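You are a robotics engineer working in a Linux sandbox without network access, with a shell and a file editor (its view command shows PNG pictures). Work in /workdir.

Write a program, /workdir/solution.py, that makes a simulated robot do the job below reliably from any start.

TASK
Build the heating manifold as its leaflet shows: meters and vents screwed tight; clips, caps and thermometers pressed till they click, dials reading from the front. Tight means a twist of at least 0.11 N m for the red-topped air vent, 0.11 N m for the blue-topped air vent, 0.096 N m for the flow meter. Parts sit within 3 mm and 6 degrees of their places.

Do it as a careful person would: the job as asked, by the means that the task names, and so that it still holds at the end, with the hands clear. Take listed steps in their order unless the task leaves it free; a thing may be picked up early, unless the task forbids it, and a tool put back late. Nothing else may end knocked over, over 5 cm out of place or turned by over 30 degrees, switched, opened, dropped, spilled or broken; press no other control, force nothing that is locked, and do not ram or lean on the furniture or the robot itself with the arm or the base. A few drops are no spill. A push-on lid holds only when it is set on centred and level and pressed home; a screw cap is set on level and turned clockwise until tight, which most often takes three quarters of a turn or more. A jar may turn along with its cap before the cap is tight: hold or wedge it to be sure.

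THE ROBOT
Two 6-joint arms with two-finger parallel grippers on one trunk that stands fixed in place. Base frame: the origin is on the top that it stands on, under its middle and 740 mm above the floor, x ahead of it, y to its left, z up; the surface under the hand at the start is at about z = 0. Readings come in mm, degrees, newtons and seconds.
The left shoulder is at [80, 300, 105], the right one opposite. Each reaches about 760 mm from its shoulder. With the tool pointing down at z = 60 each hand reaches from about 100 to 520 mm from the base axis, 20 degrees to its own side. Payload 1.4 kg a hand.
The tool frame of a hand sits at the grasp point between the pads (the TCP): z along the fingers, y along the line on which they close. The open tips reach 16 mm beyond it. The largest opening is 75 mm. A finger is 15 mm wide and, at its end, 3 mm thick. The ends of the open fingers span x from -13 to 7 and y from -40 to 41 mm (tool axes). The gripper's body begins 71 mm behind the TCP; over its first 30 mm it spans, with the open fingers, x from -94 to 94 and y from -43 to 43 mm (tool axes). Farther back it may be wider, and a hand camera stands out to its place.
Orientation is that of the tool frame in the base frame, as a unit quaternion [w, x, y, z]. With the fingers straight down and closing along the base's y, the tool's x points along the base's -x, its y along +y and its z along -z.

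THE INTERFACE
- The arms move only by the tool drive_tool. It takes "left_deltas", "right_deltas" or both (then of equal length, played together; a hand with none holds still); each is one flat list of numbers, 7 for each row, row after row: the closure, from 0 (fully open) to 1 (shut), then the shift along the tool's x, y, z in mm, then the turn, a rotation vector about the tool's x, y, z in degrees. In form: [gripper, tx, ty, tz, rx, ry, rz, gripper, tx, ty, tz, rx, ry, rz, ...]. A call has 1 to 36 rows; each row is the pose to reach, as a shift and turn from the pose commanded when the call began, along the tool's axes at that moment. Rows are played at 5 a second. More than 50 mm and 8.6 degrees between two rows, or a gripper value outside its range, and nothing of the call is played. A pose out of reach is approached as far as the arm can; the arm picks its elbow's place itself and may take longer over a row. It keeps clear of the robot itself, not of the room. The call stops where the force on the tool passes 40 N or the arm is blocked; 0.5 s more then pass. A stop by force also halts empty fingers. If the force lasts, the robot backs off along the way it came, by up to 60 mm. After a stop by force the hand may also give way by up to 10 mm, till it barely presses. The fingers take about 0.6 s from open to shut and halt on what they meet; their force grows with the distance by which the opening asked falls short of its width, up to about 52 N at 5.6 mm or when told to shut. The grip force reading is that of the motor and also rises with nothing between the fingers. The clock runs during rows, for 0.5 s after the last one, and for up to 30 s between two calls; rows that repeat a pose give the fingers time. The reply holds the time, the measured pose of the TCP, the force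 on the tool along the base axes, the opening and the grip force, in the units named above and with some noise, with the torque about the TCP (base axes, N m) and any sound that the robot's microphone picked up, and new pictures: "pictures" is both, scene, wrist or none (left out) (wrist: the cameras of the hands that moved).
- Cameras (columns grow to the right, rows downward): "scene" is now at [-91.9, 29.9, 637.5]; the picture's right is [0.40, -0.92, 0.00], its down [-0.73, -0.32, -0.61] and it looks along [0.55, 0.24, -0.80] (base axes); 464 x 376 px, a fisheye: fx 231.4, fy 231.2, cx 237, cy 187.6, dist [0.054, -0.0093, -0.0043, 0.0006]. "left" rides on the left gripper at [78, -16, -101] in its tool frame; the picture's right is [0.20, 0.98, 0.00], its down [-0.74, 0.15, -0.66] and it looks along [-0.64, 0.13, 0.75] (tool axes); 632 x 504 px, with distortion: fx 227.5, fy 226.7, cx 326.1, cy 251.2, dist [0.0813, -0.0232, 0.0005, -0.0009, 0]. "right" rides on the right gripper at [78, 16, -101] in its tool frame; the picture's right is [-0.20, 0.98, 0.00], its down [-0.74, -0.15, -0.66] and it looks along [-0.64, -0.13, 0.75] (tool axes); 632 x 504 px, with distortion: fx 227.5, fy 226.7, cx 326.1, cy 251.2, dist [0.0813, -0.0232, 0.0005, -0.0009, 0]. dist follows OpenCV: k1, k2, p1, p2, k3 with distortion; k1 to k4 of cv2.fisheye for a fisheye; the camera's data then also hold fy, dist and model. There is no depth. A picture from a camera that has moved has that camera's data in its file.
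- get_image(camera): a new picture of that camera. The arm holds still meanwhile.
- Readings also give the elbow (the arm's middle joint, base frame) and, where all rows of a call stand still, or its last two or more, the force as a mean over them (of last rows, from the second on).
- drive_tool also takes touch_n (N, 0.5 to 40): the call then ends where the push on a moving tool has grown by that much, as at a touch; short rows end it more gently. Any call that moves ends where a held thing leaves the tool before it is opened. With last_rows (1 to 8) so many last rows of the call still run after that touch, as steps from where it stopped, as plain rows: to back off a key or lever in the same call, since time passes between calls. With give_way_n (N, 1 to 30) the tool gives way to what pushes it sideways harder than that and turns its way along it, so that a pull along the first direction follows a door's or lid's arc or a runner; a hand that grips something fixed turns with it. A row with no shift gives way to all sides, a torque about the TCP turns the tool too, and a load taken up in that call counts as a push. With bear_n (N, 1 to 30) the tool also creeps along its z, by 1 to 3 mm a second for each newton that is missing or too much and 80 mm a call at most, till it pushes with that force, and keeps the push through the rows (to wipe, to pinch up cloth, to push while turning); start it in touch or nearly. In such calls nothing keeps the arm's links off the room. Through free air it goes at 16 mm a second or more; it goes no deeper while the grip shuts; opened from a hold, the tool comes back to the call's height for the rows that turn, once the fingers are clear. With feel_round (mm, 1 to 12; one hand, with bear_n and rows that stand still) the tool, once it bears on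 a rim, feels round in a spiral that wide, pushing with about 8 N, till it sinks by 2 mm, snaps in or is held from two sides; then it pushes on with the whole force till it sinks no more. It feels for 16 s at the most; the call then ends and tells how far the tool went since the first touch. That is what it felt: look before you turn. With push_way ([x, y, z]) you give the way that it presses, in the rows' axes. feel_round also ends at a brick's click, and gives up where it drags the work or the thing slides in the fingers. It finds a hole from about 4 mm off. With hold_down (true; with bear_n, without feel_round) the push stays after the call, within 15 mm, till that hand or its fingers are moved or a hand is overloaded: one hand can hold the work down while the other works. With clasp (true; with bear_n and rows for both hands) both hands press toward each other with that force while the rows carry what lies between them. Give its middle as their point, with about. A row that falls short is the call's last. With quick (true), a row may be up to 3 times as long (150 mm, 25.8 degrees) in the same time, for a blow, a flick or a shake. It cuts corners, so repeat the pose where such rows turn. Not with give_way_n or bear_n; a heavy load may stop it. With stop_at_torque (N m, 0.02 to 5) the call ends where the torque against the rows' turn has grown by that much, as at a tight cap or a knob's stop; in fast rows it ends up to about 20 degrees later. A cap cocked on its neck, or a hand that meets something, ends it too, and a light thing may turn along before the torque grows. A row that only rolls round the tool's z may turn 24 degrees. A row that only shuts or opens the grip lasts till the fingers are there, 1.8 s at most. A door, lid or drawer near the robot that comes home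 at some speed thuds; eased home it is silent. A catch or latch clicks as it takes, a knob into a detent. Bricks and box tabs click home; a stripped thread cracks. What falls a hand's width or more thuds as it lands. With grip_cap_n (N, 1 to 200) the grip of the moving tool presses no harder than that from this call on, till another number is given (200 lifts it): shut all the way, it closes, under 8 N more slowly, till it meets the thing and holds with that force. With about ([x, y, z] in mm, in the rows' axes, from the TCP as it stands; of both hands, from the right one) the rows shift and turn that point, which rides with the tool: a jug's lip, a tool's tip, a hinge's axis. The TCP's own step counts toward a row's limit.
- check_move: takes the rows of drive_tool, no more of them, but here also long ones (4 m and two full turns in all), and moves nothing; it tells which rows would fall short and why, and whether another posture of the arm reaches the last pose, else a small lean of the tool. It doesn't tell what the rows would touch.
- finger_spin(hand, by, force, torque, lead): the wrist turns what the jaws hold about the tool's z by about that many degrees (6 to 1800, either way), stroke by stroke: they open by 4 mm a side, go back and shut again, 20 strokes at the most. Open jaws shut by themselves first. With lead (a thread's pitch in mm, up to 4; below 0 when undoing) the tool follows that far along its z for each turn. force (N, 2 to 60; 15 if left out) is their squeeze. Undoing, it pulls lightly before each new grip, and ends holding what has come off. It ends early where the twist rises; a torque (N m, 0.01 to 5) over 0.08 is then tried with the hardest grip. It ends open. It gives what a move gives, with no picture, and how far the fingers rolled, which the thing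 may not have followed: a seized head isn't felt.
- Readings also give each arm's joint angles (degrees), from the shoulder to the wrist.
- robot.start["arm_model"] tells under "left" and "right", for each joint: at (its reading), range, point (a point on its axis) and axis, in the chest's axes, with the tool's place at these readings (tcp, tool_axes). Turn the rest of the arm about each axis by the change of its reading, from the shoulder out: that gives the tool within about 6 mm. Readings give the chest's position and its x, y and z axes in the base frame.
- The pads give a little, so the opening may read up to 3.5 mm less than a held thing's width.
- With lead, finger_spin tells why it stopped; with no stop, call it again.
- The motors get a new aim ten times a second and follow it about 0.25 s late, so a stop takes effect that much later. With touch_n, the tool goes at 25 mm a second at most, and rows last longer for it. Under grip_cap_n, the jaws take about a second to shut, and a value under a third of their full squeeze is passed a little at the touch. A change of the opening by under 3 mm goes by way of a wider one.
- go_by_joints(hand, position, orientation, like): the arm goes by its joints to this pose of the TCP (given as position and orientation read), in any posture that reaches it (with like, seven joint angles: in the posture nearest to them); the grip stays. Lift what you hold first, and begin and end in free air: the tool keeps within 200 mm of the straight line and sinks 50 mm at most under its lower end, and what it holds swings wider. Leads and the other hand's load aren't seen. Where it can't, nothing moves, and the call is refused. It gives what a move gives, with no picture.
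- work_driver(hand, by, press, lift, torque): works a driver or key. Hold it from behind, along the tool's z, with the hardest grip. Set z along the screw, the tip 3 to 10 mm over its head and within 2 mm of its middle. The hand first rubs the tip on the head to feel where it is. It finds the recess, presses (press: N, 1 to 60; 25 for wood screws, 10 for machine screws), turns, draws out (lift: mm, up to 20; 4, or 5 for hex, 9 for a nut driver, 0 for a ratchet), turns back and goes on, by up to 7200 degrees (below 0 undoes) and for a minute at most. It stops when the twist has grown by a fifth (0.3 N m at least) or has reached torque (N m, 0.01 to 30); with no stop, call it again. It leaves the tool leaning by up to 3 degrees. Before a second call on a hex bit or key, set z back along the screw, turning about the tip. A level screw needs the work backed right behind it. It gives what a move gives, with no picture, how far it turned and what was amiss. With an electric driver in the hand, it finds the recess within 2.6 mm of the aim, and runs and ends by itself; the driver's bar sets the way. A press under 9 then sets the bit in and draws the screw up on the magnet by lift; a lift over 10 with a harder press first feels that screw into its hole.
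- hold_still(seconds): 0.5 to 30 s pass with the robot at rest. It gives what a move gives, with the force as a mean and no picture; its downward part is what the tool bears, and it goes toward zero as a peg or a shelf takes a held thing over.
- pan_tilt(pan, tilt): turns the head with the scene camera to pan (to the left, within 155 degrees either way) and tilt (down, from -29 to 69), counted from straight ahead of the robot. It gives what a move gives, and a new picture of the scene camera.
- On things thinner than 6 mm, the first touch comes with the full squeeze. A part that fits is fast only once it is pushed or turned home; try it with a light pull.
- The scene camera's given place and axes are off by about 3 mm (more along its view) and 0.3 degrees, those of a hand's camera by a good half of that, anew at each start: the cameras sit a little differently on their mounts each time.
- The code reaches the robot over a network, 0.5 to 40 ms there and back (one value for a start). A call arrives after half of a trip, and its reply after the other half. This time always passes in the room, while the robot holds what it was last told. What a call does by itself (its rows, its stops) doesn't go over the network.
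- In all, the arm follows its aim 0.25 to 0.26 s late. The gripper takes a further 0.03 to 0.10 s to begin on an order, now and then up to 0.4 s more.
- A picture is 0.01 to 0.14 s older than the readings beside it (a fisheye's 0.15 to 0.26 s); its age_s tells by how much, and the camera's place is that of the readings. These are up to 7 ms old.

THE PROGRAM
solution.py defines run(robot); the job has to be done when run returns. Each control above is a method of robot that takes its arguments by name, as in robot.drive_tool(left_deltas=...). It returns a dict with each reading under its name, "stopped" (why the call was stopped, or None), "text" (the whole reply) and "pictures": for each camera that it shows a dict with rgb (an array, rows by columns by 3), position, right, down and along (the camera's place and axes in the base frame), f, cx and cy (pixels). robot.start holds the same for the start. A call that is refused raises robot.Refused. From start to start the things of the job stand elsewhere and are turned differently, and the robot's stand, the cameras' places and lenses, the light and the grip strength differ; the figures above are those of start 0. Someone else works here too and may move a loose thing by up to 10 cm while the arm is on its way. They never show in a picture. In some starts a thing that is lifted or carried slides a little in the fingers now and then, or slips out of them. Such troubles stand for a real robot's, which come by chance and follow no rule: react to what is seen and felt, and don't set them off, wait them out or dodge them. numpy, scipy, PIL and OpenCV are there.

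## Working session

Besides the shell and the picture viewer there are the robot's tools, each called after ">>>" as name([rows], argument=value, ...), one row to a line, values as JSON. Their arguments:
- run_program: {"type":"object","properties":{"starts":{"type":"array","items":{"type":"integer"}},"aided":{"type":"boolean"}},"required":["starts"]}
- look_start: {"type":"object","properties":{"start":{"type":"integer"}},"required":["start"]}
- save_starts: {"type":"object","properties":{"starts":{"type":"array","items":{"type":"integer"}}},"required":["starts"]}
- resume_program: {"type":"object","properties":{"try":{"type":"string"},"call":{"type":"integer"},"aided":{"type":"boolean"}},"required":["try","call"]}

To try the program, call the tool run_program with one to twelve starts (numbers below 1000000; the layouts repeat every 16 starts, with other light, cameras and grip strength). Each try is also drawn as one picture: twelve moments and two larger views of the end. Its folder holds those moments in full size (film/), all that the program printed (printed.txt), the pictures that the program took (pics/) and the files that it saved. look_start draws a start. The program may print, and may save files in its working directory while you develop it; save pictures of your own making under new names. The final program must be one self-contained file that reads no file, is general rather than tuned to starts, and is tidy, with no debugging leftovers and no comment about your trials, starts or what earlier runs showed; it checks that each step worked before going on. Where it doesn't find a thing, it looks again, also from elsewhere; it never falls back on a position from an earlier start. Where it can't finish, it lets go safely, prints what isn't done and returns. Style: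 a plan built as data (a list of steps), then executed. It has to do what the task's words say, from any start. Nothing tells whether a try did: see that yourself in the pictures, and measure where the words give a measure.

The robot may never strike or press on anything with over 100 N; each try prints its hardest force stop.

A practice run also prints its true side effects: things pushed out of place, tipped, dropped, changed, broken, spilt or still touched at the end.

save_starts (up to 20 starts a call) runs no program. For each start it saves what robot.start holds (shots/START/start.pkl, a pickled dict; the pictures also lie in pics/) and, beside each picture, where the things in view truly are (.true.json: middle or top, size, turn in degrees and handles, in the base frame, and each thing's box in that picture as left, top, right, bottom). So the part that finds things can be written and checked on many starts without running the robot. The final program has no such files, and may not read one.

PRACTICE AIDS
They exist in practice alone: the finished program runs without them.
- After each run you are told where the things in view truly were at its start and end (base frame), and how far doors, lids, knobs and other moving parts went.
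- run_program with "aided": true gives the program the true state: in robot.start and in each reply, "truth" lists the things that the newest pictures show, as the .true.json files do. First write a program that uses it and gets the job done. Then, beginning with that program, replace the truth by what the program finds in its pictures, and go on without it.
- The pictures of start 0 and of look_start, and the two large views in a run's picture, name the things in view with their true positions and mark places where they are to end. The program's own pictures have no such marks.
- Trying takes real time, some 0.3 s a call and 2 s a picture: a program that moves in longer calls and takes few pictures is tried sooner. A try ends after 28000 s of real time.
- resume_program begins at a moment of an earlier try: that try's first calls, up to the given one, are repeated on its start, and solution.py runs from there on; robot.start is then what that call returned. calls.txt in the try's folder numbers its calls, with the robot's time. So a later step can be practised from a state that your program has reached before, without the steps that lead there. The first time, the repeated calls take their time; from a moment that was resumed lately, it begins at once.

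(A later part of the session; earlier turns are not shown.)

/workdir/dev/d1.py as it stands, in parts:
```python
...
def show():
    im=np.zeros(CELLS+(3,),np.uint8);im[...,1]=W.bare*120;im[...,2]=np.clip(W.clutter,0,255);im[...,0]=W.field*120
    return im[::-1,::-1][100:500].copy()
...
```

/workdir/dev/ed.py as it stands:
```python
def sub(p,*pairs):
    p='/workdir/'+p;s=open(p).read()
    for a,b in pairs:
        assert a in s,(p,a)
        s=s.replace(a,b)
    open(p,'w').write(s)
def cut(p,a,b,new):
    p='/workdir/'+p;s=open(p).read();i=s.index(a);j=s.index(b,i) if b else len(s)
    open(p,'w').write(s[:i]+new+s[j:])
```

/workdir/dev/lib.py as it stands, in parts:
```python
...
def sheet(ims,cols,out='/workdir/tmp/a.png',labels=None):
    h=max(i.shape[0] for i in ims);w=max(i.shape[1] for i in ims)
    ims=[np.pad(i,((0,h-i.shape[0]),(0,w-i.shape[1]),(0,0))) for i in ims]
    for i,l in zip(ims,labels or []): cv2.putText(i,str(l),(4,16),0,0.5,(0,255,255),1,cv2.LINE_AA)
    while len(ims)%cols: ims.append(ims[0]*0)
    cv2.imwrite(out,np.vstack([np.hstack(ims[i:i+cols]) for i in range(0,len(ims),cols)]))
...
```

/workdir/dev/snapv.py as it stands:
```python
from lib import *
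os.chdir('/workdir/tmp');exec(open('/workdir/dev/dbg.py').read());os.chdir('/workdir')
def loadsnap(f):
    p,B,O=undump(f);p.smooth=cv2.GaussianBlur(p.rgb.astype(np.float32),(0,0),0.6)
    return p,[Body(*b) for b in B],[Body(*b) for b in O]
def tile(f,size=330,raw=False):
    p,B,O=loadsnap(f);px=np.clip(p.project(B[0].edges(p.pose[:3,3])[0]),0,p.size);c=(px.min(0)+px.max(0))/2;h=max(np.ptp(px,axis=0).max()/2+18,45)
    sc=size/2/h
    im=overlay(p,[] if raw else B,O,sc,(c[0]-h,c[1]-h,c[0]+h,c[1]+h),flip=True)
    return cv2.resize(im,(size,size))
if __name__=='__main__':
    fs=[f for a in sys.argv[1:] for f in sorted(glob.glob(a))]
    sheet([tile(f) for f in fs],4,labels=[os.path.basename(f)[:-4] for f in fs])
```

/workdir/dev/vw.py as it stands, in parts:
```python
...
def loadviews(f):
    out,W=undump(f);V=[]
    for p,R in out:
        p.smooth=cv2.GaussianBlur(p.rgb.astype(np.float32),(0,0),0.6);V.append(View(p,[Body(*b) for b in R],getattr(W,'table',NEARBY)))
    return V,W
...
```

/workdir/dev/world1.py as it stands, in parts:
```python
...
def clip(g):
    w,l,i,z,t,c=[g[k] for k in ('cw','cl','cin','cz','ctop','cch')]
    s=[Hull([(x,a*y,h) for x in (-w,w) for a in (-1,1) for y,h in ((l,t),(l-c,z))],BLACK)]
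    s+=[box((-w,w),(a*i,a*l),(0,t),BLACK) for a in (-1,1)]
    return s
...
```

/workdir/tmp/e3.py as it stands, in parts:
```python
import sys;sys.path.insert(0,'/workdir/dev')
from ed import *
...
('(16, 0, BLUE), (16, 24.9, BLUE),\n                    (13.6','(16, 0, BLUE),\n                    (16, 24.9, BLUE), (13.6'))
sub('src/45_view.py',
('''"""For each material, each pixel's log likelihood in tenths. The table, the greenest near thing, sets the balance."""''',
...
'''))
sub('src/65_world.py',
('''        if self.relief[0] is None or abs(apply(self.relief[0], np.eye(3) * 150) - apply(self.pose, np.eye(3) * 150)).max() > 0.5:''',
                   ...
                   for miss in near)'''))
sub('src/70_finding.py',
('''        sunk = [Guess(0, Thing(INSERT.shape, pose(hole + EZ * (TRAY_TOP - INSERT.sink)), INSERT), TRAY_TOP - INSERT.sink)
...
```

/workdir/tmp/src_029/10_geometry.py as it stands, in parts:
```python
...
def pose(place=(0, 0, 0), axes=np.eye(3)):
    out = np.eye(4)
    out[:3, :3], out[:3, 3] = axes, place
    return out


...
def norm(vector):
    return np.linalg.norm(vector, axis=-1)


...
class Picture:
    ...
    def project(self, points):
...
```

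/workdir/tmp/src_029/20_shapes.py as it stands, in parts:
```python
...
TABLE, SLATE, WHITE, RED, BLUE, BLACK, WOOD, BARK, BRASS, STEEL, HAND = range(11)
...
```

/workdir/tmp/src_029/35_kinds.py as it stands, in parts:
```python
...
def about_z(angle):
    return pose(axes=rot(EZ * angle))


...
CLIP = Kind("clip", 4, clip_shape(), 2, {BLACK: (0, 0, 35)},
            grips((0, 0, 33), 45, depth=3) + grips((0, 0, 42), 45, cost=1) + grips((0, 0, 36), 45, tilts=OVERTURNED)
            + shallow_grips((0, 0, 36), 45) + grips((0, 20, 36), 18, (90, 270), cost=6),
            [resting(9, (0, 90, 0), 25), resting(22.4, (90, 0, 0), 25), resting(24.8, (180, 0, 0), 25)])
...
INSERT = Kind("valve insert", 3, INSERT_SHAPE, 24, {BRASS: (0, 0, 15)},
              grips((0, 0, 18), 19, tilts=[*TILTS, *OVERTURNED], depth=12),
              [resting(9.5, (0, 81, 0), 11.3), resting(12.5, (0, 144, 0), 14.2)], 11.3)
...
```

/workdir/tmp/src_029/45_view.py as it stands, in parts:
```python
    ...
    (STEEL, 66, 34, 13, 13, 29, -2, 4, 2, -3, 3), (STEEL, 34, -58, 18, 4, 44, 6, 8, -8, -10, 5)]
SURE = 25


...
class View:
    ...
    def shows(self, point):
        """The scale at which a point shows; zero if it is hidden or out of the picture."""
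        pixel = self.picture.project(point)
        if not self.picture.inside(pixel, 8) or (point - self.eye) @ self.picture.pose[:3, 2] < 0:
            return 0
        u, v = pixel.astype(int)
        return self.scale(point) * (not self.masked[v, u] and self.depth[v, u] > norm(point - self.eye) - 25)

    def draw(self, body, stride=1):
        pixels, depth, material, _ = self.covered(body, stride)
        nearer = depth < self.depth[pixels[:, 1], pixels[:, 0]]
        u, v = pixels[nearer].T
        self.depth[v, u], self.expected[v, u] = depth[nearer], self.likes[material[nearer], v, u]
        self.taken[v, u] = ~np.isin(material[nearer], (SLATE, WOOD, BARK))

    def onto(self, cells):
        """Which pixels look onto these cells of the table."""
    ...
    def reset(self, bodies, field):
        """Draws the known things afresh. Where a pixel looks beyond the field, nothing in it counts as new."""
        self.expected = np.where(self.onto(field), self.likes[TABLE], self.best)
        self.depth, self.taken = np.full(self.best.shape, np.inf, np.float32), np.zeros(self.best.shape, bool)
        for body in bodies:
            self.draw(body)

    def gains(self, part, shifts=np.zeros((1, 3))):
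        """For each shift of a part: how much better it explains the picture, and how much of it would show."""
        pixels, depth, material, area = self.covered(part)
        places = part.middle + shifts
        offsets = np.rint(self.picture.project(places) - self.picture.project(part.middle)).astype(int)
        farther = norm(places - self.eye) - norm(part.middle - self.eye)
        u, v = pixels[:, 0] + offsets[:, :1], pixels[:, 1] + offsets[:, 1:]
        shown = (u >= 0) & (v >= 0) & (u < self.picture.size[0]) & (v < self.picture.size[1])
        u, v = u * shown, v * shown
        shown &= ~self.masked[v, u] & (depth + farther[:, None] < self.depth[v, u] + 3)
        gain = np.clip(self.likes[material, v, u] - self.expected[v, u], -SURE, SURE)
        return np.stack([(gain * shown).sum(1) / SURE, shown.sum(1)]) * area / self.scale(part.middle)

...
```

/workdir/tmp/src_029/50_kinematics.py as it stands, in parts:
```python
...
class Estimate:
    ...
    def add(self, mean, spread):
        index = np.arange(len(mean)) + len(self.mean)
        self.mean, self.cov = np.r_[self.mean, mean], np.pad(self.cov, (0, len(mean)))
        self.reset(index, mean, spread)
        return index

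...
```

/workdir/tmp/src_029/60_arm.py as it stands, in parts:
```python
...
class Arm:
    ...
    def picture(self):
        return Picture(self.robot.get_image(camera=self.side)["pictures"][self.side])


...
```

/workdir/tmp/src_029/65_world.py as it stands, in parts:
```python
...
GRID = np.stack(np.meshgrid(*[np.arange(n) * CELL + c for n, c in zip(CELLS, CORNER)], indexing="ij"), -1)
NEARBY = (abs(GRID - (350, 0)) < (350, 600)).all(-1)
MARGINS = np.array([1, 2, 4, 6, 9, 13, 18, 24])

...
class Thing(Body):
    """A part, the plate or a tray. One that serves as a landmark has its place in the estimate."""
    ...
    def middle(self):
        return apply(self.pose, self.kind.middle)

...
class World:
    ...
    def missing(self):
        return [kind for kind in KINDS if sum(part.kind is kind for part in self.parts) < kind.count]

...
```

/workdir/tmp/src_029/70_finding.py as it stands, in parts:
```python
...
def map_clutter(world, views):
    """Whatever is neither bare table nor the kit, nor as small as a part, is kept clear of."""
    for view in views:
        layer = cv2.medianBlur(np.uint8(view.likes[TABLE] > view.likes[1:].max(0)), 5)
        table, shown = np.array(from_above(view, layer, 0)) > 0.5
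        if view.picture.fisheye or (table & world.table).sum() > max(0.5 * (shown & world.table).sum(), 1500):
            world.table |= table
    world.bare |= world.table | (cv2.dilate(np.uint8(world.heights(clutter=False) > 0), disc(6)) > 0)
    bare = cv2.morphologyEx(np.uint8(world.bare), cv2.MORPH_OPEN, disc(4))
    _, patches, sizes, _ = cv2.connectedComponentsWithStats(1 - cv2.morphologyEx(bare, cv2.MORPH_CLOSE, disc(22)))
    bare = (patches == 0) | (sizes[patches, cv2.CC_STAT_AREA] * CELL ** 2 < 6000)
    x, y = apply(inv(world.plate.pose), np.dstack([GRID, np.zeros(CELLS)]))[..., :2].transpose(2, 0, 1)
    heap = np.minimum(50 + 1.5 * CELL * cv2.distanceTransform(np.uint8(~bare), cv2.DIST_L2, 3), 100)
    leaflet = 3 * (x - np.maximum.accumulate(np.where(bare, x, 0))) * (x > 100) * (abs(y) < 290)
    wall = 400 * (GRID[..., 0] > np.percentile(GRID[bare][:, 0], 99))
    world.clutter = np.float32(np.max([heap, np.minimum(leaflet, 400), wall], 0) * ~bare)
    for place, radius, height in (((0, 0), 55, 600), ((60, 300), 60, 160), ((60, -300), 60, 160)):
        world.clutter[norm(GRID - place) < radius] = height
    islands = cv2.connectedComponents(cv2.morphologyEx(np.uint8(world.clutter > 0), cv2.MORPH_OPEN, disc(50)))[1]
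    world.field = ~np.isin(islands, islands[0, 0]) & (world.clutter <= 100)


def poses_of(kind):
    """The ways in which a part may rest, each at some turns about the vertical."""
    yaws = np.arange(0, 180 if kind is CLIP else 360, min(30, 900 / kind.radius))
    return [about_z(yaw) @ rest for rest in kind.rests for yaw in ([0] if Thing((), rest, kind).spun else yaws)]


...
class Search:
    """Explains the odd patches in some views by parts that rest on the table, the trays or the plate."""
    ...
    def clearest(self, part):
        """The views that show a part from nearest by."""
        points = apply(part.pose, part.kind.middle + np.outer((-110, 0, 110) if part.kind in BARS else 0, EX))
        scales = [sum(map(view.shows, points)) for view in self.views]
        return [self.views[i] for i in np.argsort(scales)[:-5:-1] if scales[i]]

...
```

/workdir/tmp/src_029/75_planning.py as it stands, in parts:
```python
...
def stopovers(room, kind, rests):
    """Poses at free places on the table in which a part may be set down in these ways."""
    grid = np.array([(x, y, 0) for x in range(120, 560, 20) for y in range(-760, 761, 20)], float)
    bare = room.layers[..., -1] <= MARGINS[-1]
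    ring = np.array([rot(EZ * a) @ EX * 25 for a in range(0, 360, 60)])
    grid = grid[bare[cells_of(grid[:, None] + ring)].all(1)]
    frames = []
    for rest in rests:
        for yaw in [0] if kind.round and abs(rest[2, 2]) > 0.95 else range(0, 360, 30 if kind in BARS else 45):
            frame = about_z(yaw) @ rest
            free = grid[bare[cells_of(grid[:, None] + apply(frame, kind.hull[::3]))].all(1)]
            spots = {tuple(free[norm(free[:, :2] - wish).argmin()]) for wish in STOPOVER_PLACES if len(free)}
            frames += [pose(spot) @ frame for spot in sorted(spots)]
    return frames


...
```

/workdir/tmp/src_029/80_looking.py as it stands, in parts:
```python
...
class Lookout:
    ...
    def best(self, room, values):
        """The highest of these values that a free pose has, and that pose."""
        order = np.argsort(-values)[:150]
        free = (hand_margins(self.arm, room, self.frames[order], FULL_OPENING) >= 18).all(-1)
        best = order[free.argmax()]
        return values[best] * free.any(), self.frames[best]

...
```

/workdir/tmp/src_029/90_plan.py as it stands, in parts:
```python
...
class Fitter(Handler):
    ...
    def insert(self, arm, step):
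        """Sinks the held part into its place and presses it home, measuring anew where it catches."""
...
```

```bash
cd /workdir && f=runs/030_start213/trace.txt; awk '$1>=276 && $1<=400' $f | grep -v "came\|sink\|press \|checkpoint\| gauge\|confirm" | cut -c1-150 | head -70
```

```text
281 #### 9 valve insert on the blue bar, set in t=611
281 == valve insert [477.6 179.9 14.2] left 22.50 5.15 True
284 spot 0.68 [-0.0 -0.5 0.0 0.0 0.0 0.0]
286 spot 0.73 [-0.0 -0.1 0.0 0.0 0.0 0.0]
287 shut 18.80 [-1.1 -0.6 -2.2 0.4 0.5 -0.1]
290   #  heard: thud
291 TROUBLE dropped
292    offer valve insert [516.0 275.0 14.0]  0.72 0.39 ACC
292    offer valve insert [520.0 276.0 10.0] lying 0.85 0.30 ACC
292    offer valve insert [516.0 275.0 14.0]  0.75 0.39 ACC
292    offer valve insert [516.0 275.0 14.0]  0.77 0.37 ACC
294    offer valve insert [519.0 275.0 10.0] lying 0.82 0.33 ACC
294    offer valve insert [516.0 275.0 14.0]  0.78 0.38 ACC
294    offer valve insert [516.0 275.0 14.0]  0.78 0.36 ACC
294 hunt ['valve insert'] left [379.9 248.5 155.6] 4
296    offer valve insert [521.0 272.0 10.0] lying 0.83 0.36 ACC
296    offer valve insert [516.0 275.0 14.0]  0.75 0.42 ACC
296    offer valve insert [516.0 275.0 14.0]  0.72 0.39 ACC
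297 DROPPED valve insert [410.0 225.0 207.0] [(array([516., 275.,  10.]), 90), (array([488., -22.,  15.]), 0)]
297 == valve insert [558.3 -260.6 14.2] right 15.00 5.55 True
300 spot 0.68 [-0.4 -0.5 0.0 0.0 0.0 0.0]
300 recognise 0.67 [0.0 0.0 0.0 0.0 0.0 0.0] [11.9 11.5 8.7 8.4]
304 spot 0.66 [0.2 0.2 0.0 0.0 0.0 0.0]
305 shut 18.60 [1.1 0.7 -0.3 0.0 0.3 0.2]
320 #### 10 valve insert on the blue bar, set in t=693
320 == valve insert [487.5 -22.1 14.2] right 30.00 6.26 True
322 spot 0.67 [0.3 0.6 0.0 0.0 0.0 0.0]
322 recognise 0.68 [0.0 0.0 0.0 0.0 0.0 0.0] [11.8 11.4 9.5 9.4]
324 spot 0.58 [-0.1 -0.2 0.0 0.0 0.0 0.0]
325 shut 18.50 [0.7 -1.6 -1.5 -0.0 0.1 0.0]
328 TROUBLE the valve insert slipped out of the fingers
330    offer valve insert [480.0 -19.0 10.0] lying 0.89 0.45 ACC
330    offer valve insert [478.0 -19.0 14.0]  0.86 0.39 ACC
330    offer valve insert [480.0 -19.0 10.0] lying 0.90 0.47 ACC
330    offer valve insert [478.0 -19.0 14.0]  0.86 0.37 ACC
330    offer valve insert [480.0 -19.0 10.0] lying 0.90 0.47 ACC
330    offer valve insert [478.0 -19.0 14.0]  0.86 0.38 ACC
330    offer valve insert [480.0 -19.0 10.0] lying 0.90 0.46 ACC
330    offer valve insert [478.0 -19.0 14.0]  0.86 0.36 ACC
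330    offer valve insert [479.0 -19.0 10.0] lying 0.90 0.45 ACC
330    offer valve insert [478.0 -19.0 14.0]  0.86 0.37 ACC
330    offer valve insert [478.0 -19.0 14.0]  0.86 0.37 ACC
332    offer valve insert [478.0 -19.0 14.0]  0.84 0.38 ACC
333 DROPPED valve insert [476.0 -35.0 94.0] [(array([480., -20.,  10.]), 79), (array([290.,  81.,  80.]), 0)]
333 == valve insert [478.0 -19.3 14.2] left 22.50 6.29 True
335 spot 0.26 [0.9 -1.5 0.0 0.0 0.0 0.0]
335 recognise 0.55 [-2.0 -12.0 7.7 -51.8 68.6 60.7] [9.1 9.0 9.0 8.3]
335 TROUBLE the valve insert has shifted
336 == valve insert [516.2 275.1 14.2] left 37.50 9.35 True
338 spot 0.33 [-0.1 -0.6 0.0 0.0 0.0 0.0]
338 recognise 0.47 [5.8 -12.7 7.7 -71.7 56.3 84.0] [8.9 8.7 8.2 8.1]
338 TROUBLE the valve insert has shifted
339 == valve insert [480.7 -19.5 10.0] left 75.00 38.55 [191.2 120.0 7.7]
341 spot 0.50 [-0.4 -0.3 0.0 0.0 -0.0 2.5]
341 recognise 0.50 [-0.0 -0.0 0.0 -0.0 -0.0 -0.1] [9.7 8.3 8.2 7.9]
343 spot 0.46 [0.4 -0.1 0.0 -0.0 -0.0 -1.2]
344 shut 18.60 [1.1 -0.0 -3.0 0.5 0.3 -1.3]
351 down -0.67
354 == valve insert [177.1 120.0 10.0] left 45.00 11.05 True
356 spot 0.59 [1.0 -0.4 0.0 -0.0 0.0 1.5]
356 recognise 0.59 [-0.0 0.0 0.0 -0.0 0.0 0.2] [10.2 9.8 8.7 8.5]
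358 spot 0.48 [0.1 0.0 0.0 -0.0 -0.0 -0.9]
359 shut 18.60 [0.0 -2.0 -1.4 -0.1 0.1 -0.8]
372 #### 11 valve insert on the blue bar, set in t=815
372 TROUBLE no valve insert is within reach
376 hunt ['valve insert'] left [487.9 250.9 164.3] 2
378    offer valve insert [523.0 276.0 10.0] lying 0.89 0.39 ACC
378    offer valve insert [516.0 273.0 14.0]  0.85 0.50 ACC
378 == valve insert [516.4 273.1 14.2] left 30.00 7.35 True
380 spot 0.33 [-1.0 0.1 0.0 0.0 0.0 0.0]
```

```bash
cd /workdir && export OMP_NUM_THREADS=1 OPENBLAS_NUM_THREADS=1 && python dev/snapv.py runs/030_start209/snaps/0159_spot.pkl runs/030_start209/snaps/017[369]_spot.pkl runs/030_start213/snaps/033[58]_spot.pkl runs/030_start213/snaps/0380_spot.pkl; f=runs/030_start218/trace.txt; awk '$1>=268 && $1<=400' $f | grep -v "came\|sink\|press \|checkpoint\|offer\|hunt" | cut -c1-150 | head -50;  f=runs/030_start203/trace.txt; awk '$1>=312 && $1<=480' $f | grep -v "came\|sink\|press \|checkpoint\|offer\|hunt" | cut -c1-150 | head -30
```

```text
271 confirm 0.70 [0.2 0.2 0.9 -0.0 0.0 -0.0] T[1 -0 0 yaw -0 tilt 0]
271 #### 10 valve insert on the blue bar, set in t=570
271 == valve insert [578.6 -24.6 14.2] right 45.00 11.58 True
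274 spot 0.45 [0.1 -0.3 0.0 0.0 0.0 0.0]
274 recognise 0.46 [-0.0 -0.0 0.0 0.0 0.0 0.0] [7.9 7.5 0.0]
276 spot 0.42 [-0.4 0.0 0.0 0.0 0.0 0.0]
277 shut 18.90 [-1.8 1.3 -0.8 -0.1 0.2 0.1]
280   #  heard: thud
281 TROUBLE dropped
317 DROPPED valve insert [509.0 -36.0 176.0] [(array([473., -79.,  27.]), 90), (array([176.,  18.,  13.]), 144)]
317 == valve insert [176.4 17.7 12.5] left -105.00 50.43 [180.0 48.8 7.7]
319 spot 0.59 [-1.5 -0.5 0.0 -0.0 0.0 -7.7]
319 recognise 0.60 [-0.1 0.0 0.0 -0.0 0.0 -0.9] [11.1 10.7 8.7 8.5]
321 spot 0.45 [0.0 0.4 0.0 0.0 -0.0 -0.0]
322 shut 18.70 [0.6 -0.2 0.8 -0.2 0.1 0.1]
325 gauge [3.7 3.4 2.5] [-0.3 -0.1 0.6 0.0 1.0 -0.0]
328 down -0.98
331 == valve insert [180.0 62.9 10.0] left -37.50 13.79 True
333 spot 0.54 [1.0 0.5 0.0 -0.0 0.0 1.0]
333 recognise 0.52 [0.1 -0.0 0.0 -0.0 0.0 0.4] [9.4 9.0 8.0 7.8]
335 spot 0.57 [-1.5 -0.1 0.0 0.0 -0.0 -4.2]
336 shut 18.60 [2.0 -1.1 1.6 -0.4 -0.1 -4.3]
340 gauge [2.0 1.9 1.5 2.0] [-1.7 -0.1 0.9 -0.0 0.6 -0.0]
340 TROUBLE the valve insert is not to be made out in the hand
381 == valve insert [184.2 120.8 14.2] left 22.50 6.42 True
384 spot 0.65 [-1.5 -1.7 0.0 0.0 0.0 0.0]
384 recognise 0.65 [-0.0 0.0 0.0 0.0 0.0 0.0] [11.6 11.2 9.8 9.1]
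386 spot 0.61 [-0.1 -0.2 0.0 0.0 0.0 0.0]
387 shut 18.60 [-0.6 -0.5 0.0 0.3 0.1 -0.2]
390 gauge [6.1] [0.4 -0.0 -0.5 -0.0 -0.0 0.0]
400 confirm 0.69 [0.2 -0.2 0.8 0.0 0.1 -0.0] T[1 -0 0 yaw 1 tilt 0]
400 #### 11 valve insert on the blue bar, set in t=923
400 TROUBLE no valve insert is to be found
315 confirm 0.66 [0.1 -0.4 0.7 -0.0 -0.0 0.0] T[0 -0 0 yaw 73 tilt 0]
315 #### 10 valve insert on the blue bar, set in t=633
315 == valve insert [197.0 -258.5 14.2] left 30.00 7.12 True
317 spot 0.65 [0.6 -2.2 0.0 0.0 0.0 0.0]
320 spot 0.53 [0.0 0.2 0.0 0.0 0.0 0.0]
321 shut 18.50 [1.2 2.2 -2.1 0.3 0.0 0.1]
324   #  heard: thud
325 TROUBLE dropped
349 DROPPED valve insert [309.0 53.0 206.0] [(array([310., -10.,  32.]), 0), (array([236., 229.,  80.]), 0)]
349 == valve insert [51.3 -163.4 14.2] left 37.50 9.09 True
352 spot 0.50 [-0.0 -0.9 0.0 0.0 0.0 0.0]
352 recognise 0.50 [-0.0 -0.0 0.0 0.0 0.0 0.0] [10.1 9.7 8.3 7.8]
354 spot 0.40 [-1.4 -0.2 0.0 0.0 0.0 0.0]
355 shut 19.00 [-0.7 -0.2 -0.4 0.3 -0.0 0.1]
359 gauge [5.2] [0.2 0.2 -1.6 -0.0 -1.3 0.0]
369 confirm 0.66 [-0.2 -0.3 1.4 0.0 -0.1 0.0] T[0 1 0 yaw -137 tilt 0]
369 #### 11 valve insert on the blue bar, set in t=764
369 TROUBLE no valve insert is within reach
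404 TROUBLE no valve insert is to be found
442 TROUBLE no valve insert is to be found
479 TROUBLE no valve insert is to be found
```

View /workdir/tmp/a.png

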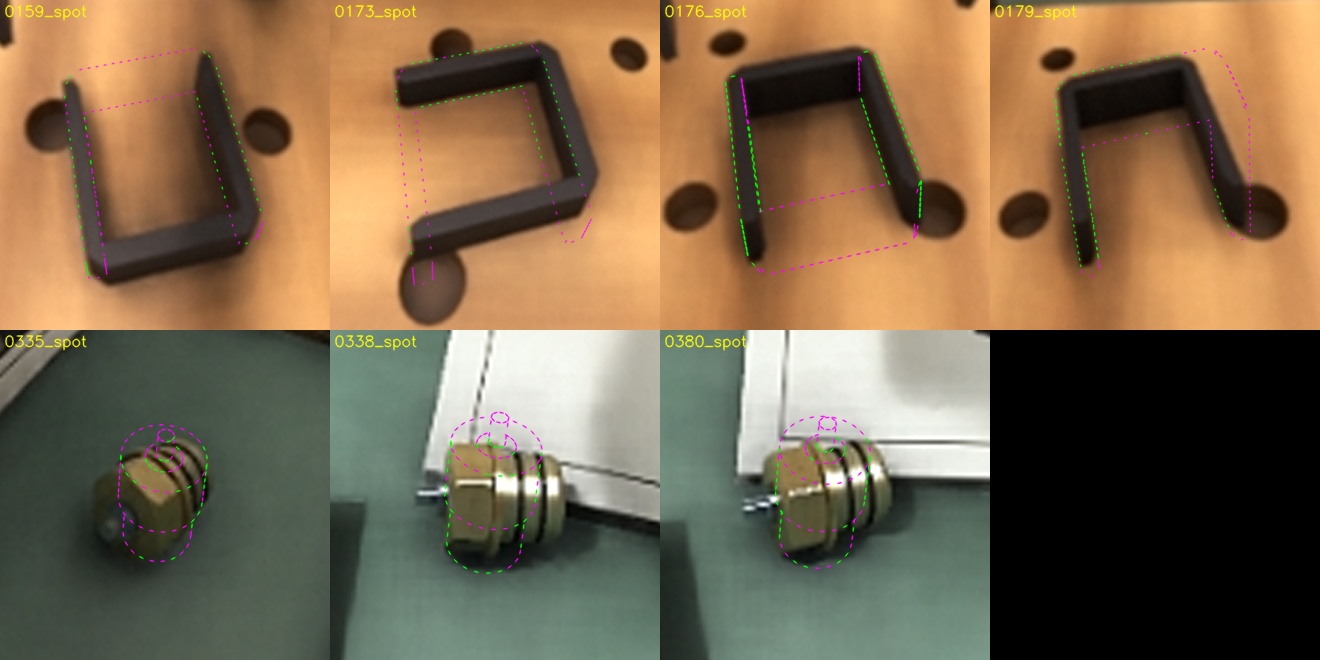

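```bash
cd /workdir && export OMP_NUM_THREADS=1 OPENBLAS_NUM_THREADS=1 && python - <<'E'
import sys;sys.path.insert(0,'/workdir/dev')
from ed import *
sub('src/70_finding.py',
('''    yaws = np.arange(0, 180 if kind is CLIP else 360, min(30, 900 / kind.radius))
    return [about_z(yaw) @ rest for rest in kind.rests for yaw in ([0] if Thing((), rest, kind).spun else yaws)]
''','''    frames = []
    for rest in kind.rests:
        period = 1 if Thing((), rest, kind).spun else 180 if kind is CLIP and abs(rest[2, 2]) > 0.95 else 360
        frames += [about_z(yaw) @ rest for yaw in np.arange(0, period, min(30, 900 / kind.radius))]
    return frames
'''))
E
cat dev/vw.py; ls runs/030_start218/views runs/030_start203/views | tr '\n' ' '; awk '$1>=281 && $1<=317' runs/030_start218/trace.txt | cut -c1-110 | uniq -f1 | head -40; awk '$1>=325 && $1<=349' runs/030_start203/trace.txt | cut -c1-110 | uniq -f1 | head -40
```

```text
from snapv import *
def loadviews(f):
    out,W=undump(f);V=[]
    for p,R in out:
        p.smooth=cv2.GaussianBlur(p.rgb.astype(np.float32),(0,0),0.6);V.append(View(p,[Body(*b) for b in R],getattr(W,'table',NEARBY)))
    return V,W
if __name__=='__main__':
    out,W=undump(sys.argv[1]);idx=[int(a) for a in sys.argv[2:]];ims=[]
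    for i in idx:
        p,R=out[i];p.smooth=cv2.GaussianBlur(p.rgb.astype(np.float32),(0,0),0.6)
        ims.append(overlay(p,W.parts,W.things[:3]+[Body(*b) for b in R],1,flip=not p.fisheye))
    sheet(ims,2,labels=idx)
runs/030_start203/views: 0030.pkl 0099.pkl 0204.pkl 0236.pkl 0348.pkl 0404.pkl 0442.pkl 0479.pkl 0518.pkl 0555.pkl 0592.pkl 0602.pkl 0641.pkl 0670.pkl 0708.pkl 0781.pkl 0816.pkl 0850.pkl 0883.pkl 0918.pkl 0951.pkl 0961.pkl 0997.pkl  runs/030_start218/views: 0039.pkl 0085.pkl 0117.pkl 0225.pkl 0254.pkl 0316.pkl 0381.pkl 0435.pkl 0470.pkl 0505.pkl 0539.pkl 0574.pkl 0609.pkl 0622.pkl 0674.pkl 0713.pkl 0746.pkl 0779.pkl 0817.pkl 281 TROUBLE dropped
284 hunt ['valve insert'] right [406.7 -0.4 163.0] 3
286 hunt ['valve insert'] right [375.5 -90.4 144.2] 3
288 hunt ['valve insert'] left [519.2 498.5 179.5] 4
291 hunt ['valve insert'] left [217.7 160.6 169.3] 1
293 hunt ['valve insert'] left [457.0 693.7 181.8] 1
296 hunt ['valve insert'] left [150.0 -138.7 148.8] 1
298 hunt ['valve insert'] left [373.1 194.2 171.6] 6
300 hunt ['valve insert'] right [593.0 -146.2 145.0] 6
303 hunt ['valve insert'] right [238.4 -342.1 157.4] 6
305 hunt ['valve insert'] right [496.0 -21.0 190.9] 4
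307 hunt ['valve insert'] right [71.8 -94.8 168.0] 3
309 hunt ['valve insert'] right [63.6 -629.9 157.5] 3
311 hunt ['valve insert'] left [466.6 453.6 211.2] 15
314 hunt ['valve insert'] left [140.1 59.8 141.2] 15
317 DROPPED valve insert [509.0 -36.0 176.0] [(array([473., -79.,  27.]), 90), (array([176.,  18.,  13.]), 144
317 == valve insert [176.4 17.7 12.5] left -105.00 50.43 [180.0 48.8 7.7]
325 TROUBLE dropped
326    offer valve insert [464.0 29.0 10.0] lying 0.66 0.31 
326    offer valve insert [463.0 29.0 10.0] lying 0.66 0.34 ACC
328    offer valve insert [467.0 30.0 10.0] lying 0.63 0.30 
328 hunt ['valve insert'] right [269.3 7.8 157.9] 4
330 hunt ['valve insert'] right [329.6 -129.5 154.3] 4
332 hunt ['valve insert'] left [543.6 557.0 186.1] 7
335 hunt ['valve insert'] left [217.8 160.6 169.3] 3
338 hunt ['valve insert'] left [466.7 453.6 211.2] 3
341 hunt ['valve insert'] left [81.3 -145.6 211.4] 3
343 hunt ['valve insert'] left [457.1 693.7 181.8] 2
346 hunt ['valve insert'] left [415.1 145.2 188.1] 2
349 DROPPED valve insert [309.0 53.0 206.0] [(array([310., -10.,  32.]), 0), (array([236., 229.,  80.]), 0)]
349 == valve insert [51.3 -163.4 14.2] left 37.50 9.09 True
```

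```bash
cd /workdir && export OMP_NUM_THREADS=1 OPENBLAS_NUM_THREADS=1 && cat > dev/wi.py <<'E'
from vw import *
cases=[('030_start218/views/0316.pkl',(473,-79,27)),('030_start203/views/0348.pkl',(310,-10,32)),('028_start206/views/*',(399,-85,24))]
ims=[]
for f,P in cases[:2]:
    V,W=loadviews('/workdir/runs/'+f);P=np.array(P,float)
    for v in V: v.reset(W.things,W.field)
    V=sorted(V,key=lambda v:-v.shows(P))[:3]
    for v in V:
        u,w=v.picture.project(P).astype(int);h=36
        crop=lambda a:cv2.resize(np.pad(a,((99,99),(99,99))+((0,0),)*(a.ndim-2))[w+99-h:w+99+h,u+99-h:u+99+h],(216,216),interpolation=cv2.INTER_NEAREST)
        d=np.uint8(np.clip((v.likes[BRASS].astype(int)-v.expected)*4+128,0,255))
        ims+=[crop(v.picture.rgb[:,:,::-1]).copy(),cv2.cvtColor(crop(d),cv2.COLOR_GRAY2BGR)]
        print(f,v.shows(P))
sheet(ims,6)
E
python dev/wi.py
```

```text
030_start218/views/0316.pkl 0.9024109088213642
030_start218/views/0316.pkl 0.8558488196869746
030_start218/views/0316.pkl 0.7986166899379853
030_start203/views/0348.pkl 0.9218568622147567
030_start203/views/0348.pkl 0.8467394521848123
030_start203/views/0348.pkl 0.7616349963941481
```

View /workdir/tmp/a.png

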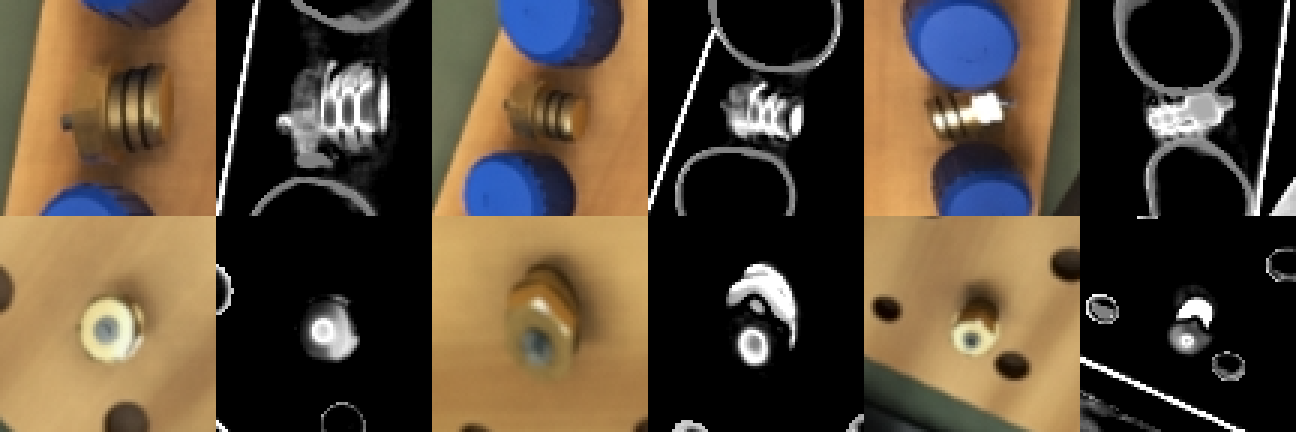

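```bash
cd /workdir && export OMP_NUM_THREADS=1 OPENBLAS_NUM_THREADS=1 && cat > dev/wi2.py <<'E'
from vw import *
import lib
cases=[('030_start218/views/0316.pkl',(473,-79,27)),('030_start203/views/0348.pkl',(310,-10,32))]
f,P=cases[int(sys.argv[1])]
V,W=loadviews('/workdir/runs/'+f);P=np.array(P,float)
W.parts=[p for p in W.parts if not(p.kind is INSERT and norm(p.middle-P)>30 and p.pose[2,3]<3 and 0)]
print([(p.middle.round(),p.fitted) for p in W.parts if p.kind is INSERT])
while sum(p.kind is INSERT for p in W.parts)>2: W.parts.remove([p for p in W.parts if p.kind is INSERT][-1])
S=Search(W);_as=Search.assess
def assess(self,g):
    views=self.clearest(g.part);gains=np.array([v.gains(g.part)[:,0] for v in views]+[(0,30)]);sh=gains[:,0].sum()/gains[:,1].sum()
    _as(self,g)
    if g.part.kind is INSERT and (norm(g.part.middle-P)<25 or g.merit>.6): print('   ',g.part.middle.round(),g.part.pose[:3,2].round(1),'gain %.0f share %.2f sup %.2f'%(g.gain,sh,g.support))
Search.assess=assess
for i,v in enumerate(V):
    print(i,'%.2f'%v.shows(P));S.demand=max(1-.03*i,.7);S.add([v])
    if not W.missing(): print('found',W.parts[-1].middle);break
E
(python dev/wi2.py 0 > tmp/r1.txt 2>&1 & python dev/wi2.py 1 > tmp/r2.txt 2>&1; wait); uniq tmp/r1.txt | tr '\n' '|' | cut -c1-2500; echo; uniq tmp/r2.txt | tr '\n' '|' | cut -c1-2500
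```

```text
[(array([284., 230.,  79.]), True), (array([176.,  18.,  13.]), False)]|0 0.00|1 0.28|Traceback (most recent call last):|  File "/workdir/dev/wi2.py", line 16, in <module>|    print(i,'%.2f'%v.shows(P));S.demand=max(1-.03*i,.7);S.add([v])|                                                        ~~~~~^^^^^|  File "/workdir/src/70_finding.py", line 137, in add|    self.judge([guess for kind in kinds for guess in self.explain(view, pixel, material, kind)], 0.25)|    ~~~~~~~~~~^^^^^^^^^^^^^^^^^^^^^^^^^^^^^^^^^^^^^^^^^^^^^^^^^^^^^^^^^^^^^^^^^^^^^^^^^^^^^^^^^^^^^^^^|  File "/workdir/src/70_finding.py", line 238, in judge|    self.assess(guess)|    ~~~~~~~~~~~^^^^^^^|  File "/workdir/dev/wi2.py", line 12, in assess|    _as(self,g)|    ~~~^^^^^^^^|  File "/workdir/src/70_finding.py", line 229, in assess|    trace("offer", part, (self.demand, share), guess.support)|    ^^^^^|NameError: name 'trace' is not defined. Did you forget to import 'trace'?|

[(array([236., 230.,  79.]), True), (array([  51., -163.,   14.]), False), (array([-66., -18.,  14.]), False)]|0 0.85|Traceback (most recent call last):|  File "/workdir/dev/wi2.py", line 16, in <module>|    print(i,'%.2f'%v.shows(P));S.demand=max(1-.03*i,.7);S.add([v])|                                                        ~~~~~^^^^^|  File "/workdir/src/70_finding.py", line 137, in add|    self.judge([guess for kind in kinds for guess in self.explain(view, pixel, material, kind)], 0.25)|    ~~~~~~~~~~^^^^^^^^^^^^^^^^^^^^^^^^^^^^^^^^^^^^^^^^^^^^^^^^^^^^^^^^^^^^^^^^^^^^^^^^^^^^^^^^^^^^^^^^|  File "/workdir/src/70_finding.py", line 238, in judge|    self.assess(guess)|    ~~~~~~~~~~~^^^^^^^|  File "/workdir/dev/wi2.py", line 12, in assess|    _as(self,g)|    ~~~^^^^^^^^|  File "/workdir/src/70_finding.py", line 229, in assess|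    trace("offer", part, (self.demand, share), guess.support)|    ^^^^^|NameError: name 'trace' is not defined. Did you forget to import 'trace'?|
```

```bash
cd /workdir && export OMP_NUM_THREADS=1 OPENBLAS_NUM_THREADS=1 && sed -i 's/^import lib$/import lib;lib.trace=lambda *a:None/' dev/wi2.py && (python dev/wi2.py 0 > tmp/r1.txt 2>&1 & python dev/wi2.py 1 > tmp/r2.txt 2>&1; wait); uniq tmp/r1.txt | tr '\n' '|' | cut -c1-2500; echo; uniq tmp/r2.txt | tr '\n' '|' | cut -c1-2500
```

```text
[(array([284., 230.,  79.]), True), (array([176.,  18.,  13.]), False)]|0 0.00|1 0.28|2 0.90|    [699. 443.  14.] [0. 0. 1.] gain 345 share 0.90 sup 0.00|    [698. 444.  14.] [0. 0. 1.] gain 351 share 0.92 sup 0.00|3 0.86|    [698. 445.  14.] [0. 0. 1.] gain 814 share 0.96 sup 0.00|    [471. -79.  30.] [ 0.5  0.2 -0.8] gain 102 share 0.07 sup 0.00|    [699. 445.  14.] [0. 0. 1.] gain 819 share 0.94 sup 0.00|4 0.00|    [532. 417.  14.] [0. 0. 1.] gain 674 share 0.66 sup 0.20|    [532. 417.  14.] [0. 0. 1.] gain 681 share 0.66 sup 0.20|5 0.47|    [533. 417.  14.] [0. 0. 1.] gain 680 share 0.66 sup 0.20|6 0.00|    [533. 417.  14.] [0. 0. 1.] gain 679 share 0.66 sup 0.20|7 0.00|    [  259. -1027.    14.] [0. 0. 1.] gain 578 share 0.95 sup 0.00|    [  257. -1099.    14.] [0. 0. 1.] gain 565 share 0.95 sup 0.00|    [ 211. -983.   14.] [0. 0. 1.] gain 641 share 0.95 sup 0.00|    [  221. -1058.    14.] [0. 0. 1.] gain 610 share 0.95 sup 0.00|    [  241. -1043.    14.] [0. 0. 1.] gain 593 share 0.95 sup 0.00|    [ 198. -996.   14.] [0. 0. 1.] gain 636 share 0.95 sup 0.00|    [  208. -1071.    14.] [0. 0. 1.] gain 598 share 0.95 sup 0.00|    [  231. -1053.    14.] [0. 0. 1.] gain 590 share 0.95 sup 0.00|    [  246. -1040.    14.] [0. 0. 1.] gain 592 share 0.95 sup 0.00|    [  247. -1109.    14.]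 [0. 0. 1.] gain 565 share 0.95 sup 0.00|    [533. 417.  14.] [0. 0. 1.] gain 679 share 0.66 sup 0.20|8 0.00|    [  189. -1004.    14.] [0. 0. 1.] gain 647 share 0.96 sup 0.00|    [  198. -1081.    14.] [0. 0. 1.] gain 604 share 0.95 sup 0.00|    [  233. -1053.    14.] [0. 0. 1.] gain 603 share 0.95 sup 0.00|    [  218. -1066.    14.] [0. 0. 1.] gain 600 share 0.95 sup 0.00|    [  234. -1122.    14.] [0. 0. 1.] gain 573 share 0.95 sup 0.00|    [533. 417.  14.] [0. 0. 1.] gain 679 share 0.66 sup 0.20|9 0.00|    [ 187. -996.   14.] [0. 0. 1.] gain 647 share 0.95 sup 0.00|    [  208. -1076.    14.] [0. 0. 1.] gain 606 share 0.95 sup 0.00|    [  195. -1073.    14.] [0. 0. 1.] gain 600 share 0.95 sup 0.00|    [  220. -1066.    14.] [0. 0. 1.] gain 609 share 0.95 sup 0.00|    [  221. -1135.    14.] [0. 0. 1.] gain 575 share 0.95 sup 0.00|    [533. 417.  14.] [0. 0. 1.] gain 679 share 0.66 sup 0.20|10 0.00|    [ 187. -993.   14.] [0. 0. 1.] gain 650 share 0.96 sup 0.00|    [  210. -1076.    14.] [0. 0. 1.] gain 602 share 0.95 sup 0.00|    [  196. -1077.    14.] [0. 0. 1.] gain 606 share 0.95 sup 0.00|    [  195. -1085.    14.] [0. 0. 1.] gain 589 share 0.95 sup 0.00|    [532. 417.  

[(array([236., 230.,  79.]), True), (array([  51., -163.,   14.]), False), (array([-66., -18.,  14.]), False)]|0 0.85|    [594. 470.  14.] [0. 0. 1.] gain 503 share 0.70 sup 0.00|    [464.  29.  10.] [ 0.3 -0.9  0.2] gain 136 share 0.66 sup 0.31|    [463.  29.  10.] [ 0.3 -1.   0.2] gain 136 share 0.66 sup 0.34|    [596. 472.  14.] [0. 0. 1.] gain 511 share 0.71 sup 0.00|    [566. 464.  14.] [0. 0. 1.] gain 489 share 0.61 sup 0.00|1 0.32|    [467.  30.  10.] [ 0.5 -0.8  0.2] gain 206 share 0.63 sup 0.30|    [597. 473.  14.] [0. 0. 1.] gain 611 share 0.75 sup 0.00|    [576. 472.  14.] [0. 0. 1.] gain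 604 share 0.66 sup 0.00|2 0.92|    [645. 566.  14.] [0. 0. 1.] gain 565 share 0.68 sup 0.00|    [-77. -18.  14.] [0. 0. 1.] gain 642 share 0.66 sup 0.22|    [-77. -18.  14.] [0. 0. 1.] gain 644 share 0.64 sup 0.22|    [-79. -18.  14.] [0. 0. 1.] gain 649 share 0.65 sup 0.21|    [-79. -18.  14.] [0. 0. 1.] gain 637 share 0.64 sup 0.21|    [599. 474.  14.] [0. 0. 1.] gain 1254 share 0.85 sup 0.00|    [645. 566.  14.] [0. 0. 1.] gain 539 share 0.68 sup 0.00|    [588. 465.  14.] [0. 0. 1.] gain 1184 share 0.80 sup 0.00|3 0.76|    [628. 495.  14.] [0. 0. 1.] gain 1652 share 0.89 sup 0.00|    [-64.  58.  14.] [0. 0. 1.] gain 561 share 0.60 sup 0.00|    [651. 653.  14.] [0. 0. 1.] gain 828 share 0.76 sup 0.00|    [649. 653.  14.] [0. 0. 1.] gain 852 share 0.75 sup 0.00|    [627. 494.  14.] [0. 0. 1.] gain 1647 share 0.89 sup 0.00|    [-66. -18.  14.] [0. 0. 1.] gain 1139 share 0.63 sup 0.29|    [598. 473.  14.] [0. 0. 1.] gain 1616 share 0.88 sup 0.00|    [601. 475.  14.] [0. 0. 1.] gain 1650 share 0.88 sup 0.00|    [649. 640.  14.] [0. 0. 1.] gain 863 share 0.78 sup 0.00|    [638. 557.  14.] [0. 0. 1.] gain 953 share 0.80 sup 0.00|    [ 283. -279.   10.] [-0.6 -0.7  0.2] gain 1175 share 0.82 sup 0.20|4 0.00|    [ 281. -281.   10.] [-0.6 -0.8  0.2] gain 1161 share 0.83 sup 0.21|    [-66. -18.  14.] [0. 0. 1.] gain 1133 share 0.62 sup 0.29|5 0.63|    [ 281. -281.   10.] [-0.6 -0.8  0.2] gain 1151 share 0.86 sup 0.22|    [-66. -18.  14.] [0. 0. 1.] gain 1136 share 0.62 sup 0.29|6 0.00|    [647. 474.  10.] [-1.  -0.2  0.2] gain 1310 share 0.91 sup 0.00|    [642. 473.  10.] [-1.   0.   0.2] gain 1801 share 0.92 sup 0.00|    [-66. -18.  14.] [0. 0. 1.] gain 1134 share 0.62 sup 0.29|7 0.00|    [642. 473.  10.] [-1.   0.1  0.2] gain 1788 share 0.91 sup 0.00|    [-66. -18.  14.] [0. 0.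 1.] gain 1136 share 0.62 sup 0.29|8 0.00|    [642. 473.  10.] [-1.   0.1  0.2] gain 1788 sh
```

```bash
cd /workdir && export OMP_NUM_THREADS=1 OPENBLAS_NUM_THREADS=1 && python - <<'E'
import sys;sys.path.insert(0,'/workdir/dev')
from ed import *
sub('src/45_view.py',
('''        self.taken[v, u] = ~np.isin(material[nearer], (SLATE, WOOD, BARK))
''','''        self.taken[v, u] = ~np.isin(material[nearer], (SLATE, WOOD, BARK))
        self.wooden[v, u] = material[nearer] == WOOD
'''),
('''        self.depth, self.taken = np.full(self.best.shape, np.inf, np.float32), np.zeros(self.best.shape, bool)
''','''        self.depth = np.full(self.best.shape, np.inf, np.float32)
        self.taken, self.wooden = np.zeros((2, *self.best.shape), bool)
'''),
('''        """For each shift of a part: how much better it explains the picture, and how much of it would show."""''',
'''        """For each shift of a part: how much better it explains the picture, and how much of it would show.
        Brass that stands on wood may mirror it."""'''),
('''        gain = np.clip(self.likes[material, v, u] - self.expected[v, u], -SURE, SURE)
''','''        least = np.where(self.wooden[v, u] & (material == BRASS), -MIRRORING, -SURE)
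        gain = np.clip(self.likes[material, v, u] - self.expected[v, u], least, SURE)
'''),
('SURE = 25\n','SURE, MIRRORING = 25, 6\n'))
sub('src/70_finding.py',
('''    world.field = ~np.isin(islands, islands[0, 0]) & (world.clutter <= 100)''','''    world.field = ~np.isin(islands, islands[0, 0]) & (world.clutter <= 100) & WITHIN_REACH'''))
sub('src/65_world.py',
('''MARGINS = np''','''WITHIN_REACH = (norm(abs(GRID) - (60, 300)) < 680) & (GRID[..., 0] > -20) & (abs(GRID[..., 1]) < 890)
MARGINS = np'''))
sub('dev/wi2.py',('S=Search(W)','W.field=W.field&WITHIN_REACH;S=Search(W)'),(' or g.merit>.6',' or g.support>.3'))
E
(python dev/wi2.py 0 > tmp/r1.txt 2>&1 & python dev/wi2.py 1 > tmp/r2.txt 2>&1; wait); uniq tmp/r1.txt | tr '\n' '|' | cut -c1-1500; echo; uniq tmp/r2.txt | tr '\n' '|' | cut -c1-1500
```

```text
[(array([284., 230.,  79.]), True), (array([176.,  18.,  13.]), False)]|0 0.00|1 0.28|2 0.90|3 0.86|    [472. -79.  27.] [0.9 0.4 0.2] gain 286 share 0.19 sup 0.00|4 0.00|5 0.47|6 0.00|7 0.00|8 0.00|9 0.00|10 0.00|11 0.80|12 0.00|13 0.00|14 0.00|15 0.00|

[(array([236., 230.,  79.]), True), (array([  51., -163.,   14.]), False), (array([-66., -18.,  14.]), False)]|0 0.85|    [310. -10.  31.] [0. 0. 1.] gain 199 share 0.21 sup 0.00|    [464.  29.  10.] [ 0.3 -0.9  0.2] gain 140 share 0.66 sup 0.31|    [463.  29.  10.] [ 0.3 -1.   0.2] gain 137 share 0.67 sup 0.34|1 0.32|    [467.  30.  10.] [ 0.5 -0.8  0.2] gain 206 share 0.63 sup 0.30|2 0.92|3 0.76|    [309. -10.  31.] [0. 0. 1.] gain 301 share 0.16 sup 0.00|4 0.00|5 0.63|    [309. -10.  31.] [0. 0. 1.] gain 418 share 0.20 sup 0.00|    [309.  -9.  30.] [ 0.4 -0.4 -0.8] gain 350 share 0.23 sup 0.33|    [308.  -8.  30.] [ 0.5 -0.3 -0.8] gain 352 share 0.23 sup 0.33|6 0.00|    [308.  -9.  30.] [ 0.5 -0.2 -0.8] gain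 346 share 0.22 sup 0.00|7 0.00|8 0.00|9 0.70|    [309. -10.  31.] [0. 0. 1.] gain 541 share 0.20 sup 0.00|
```

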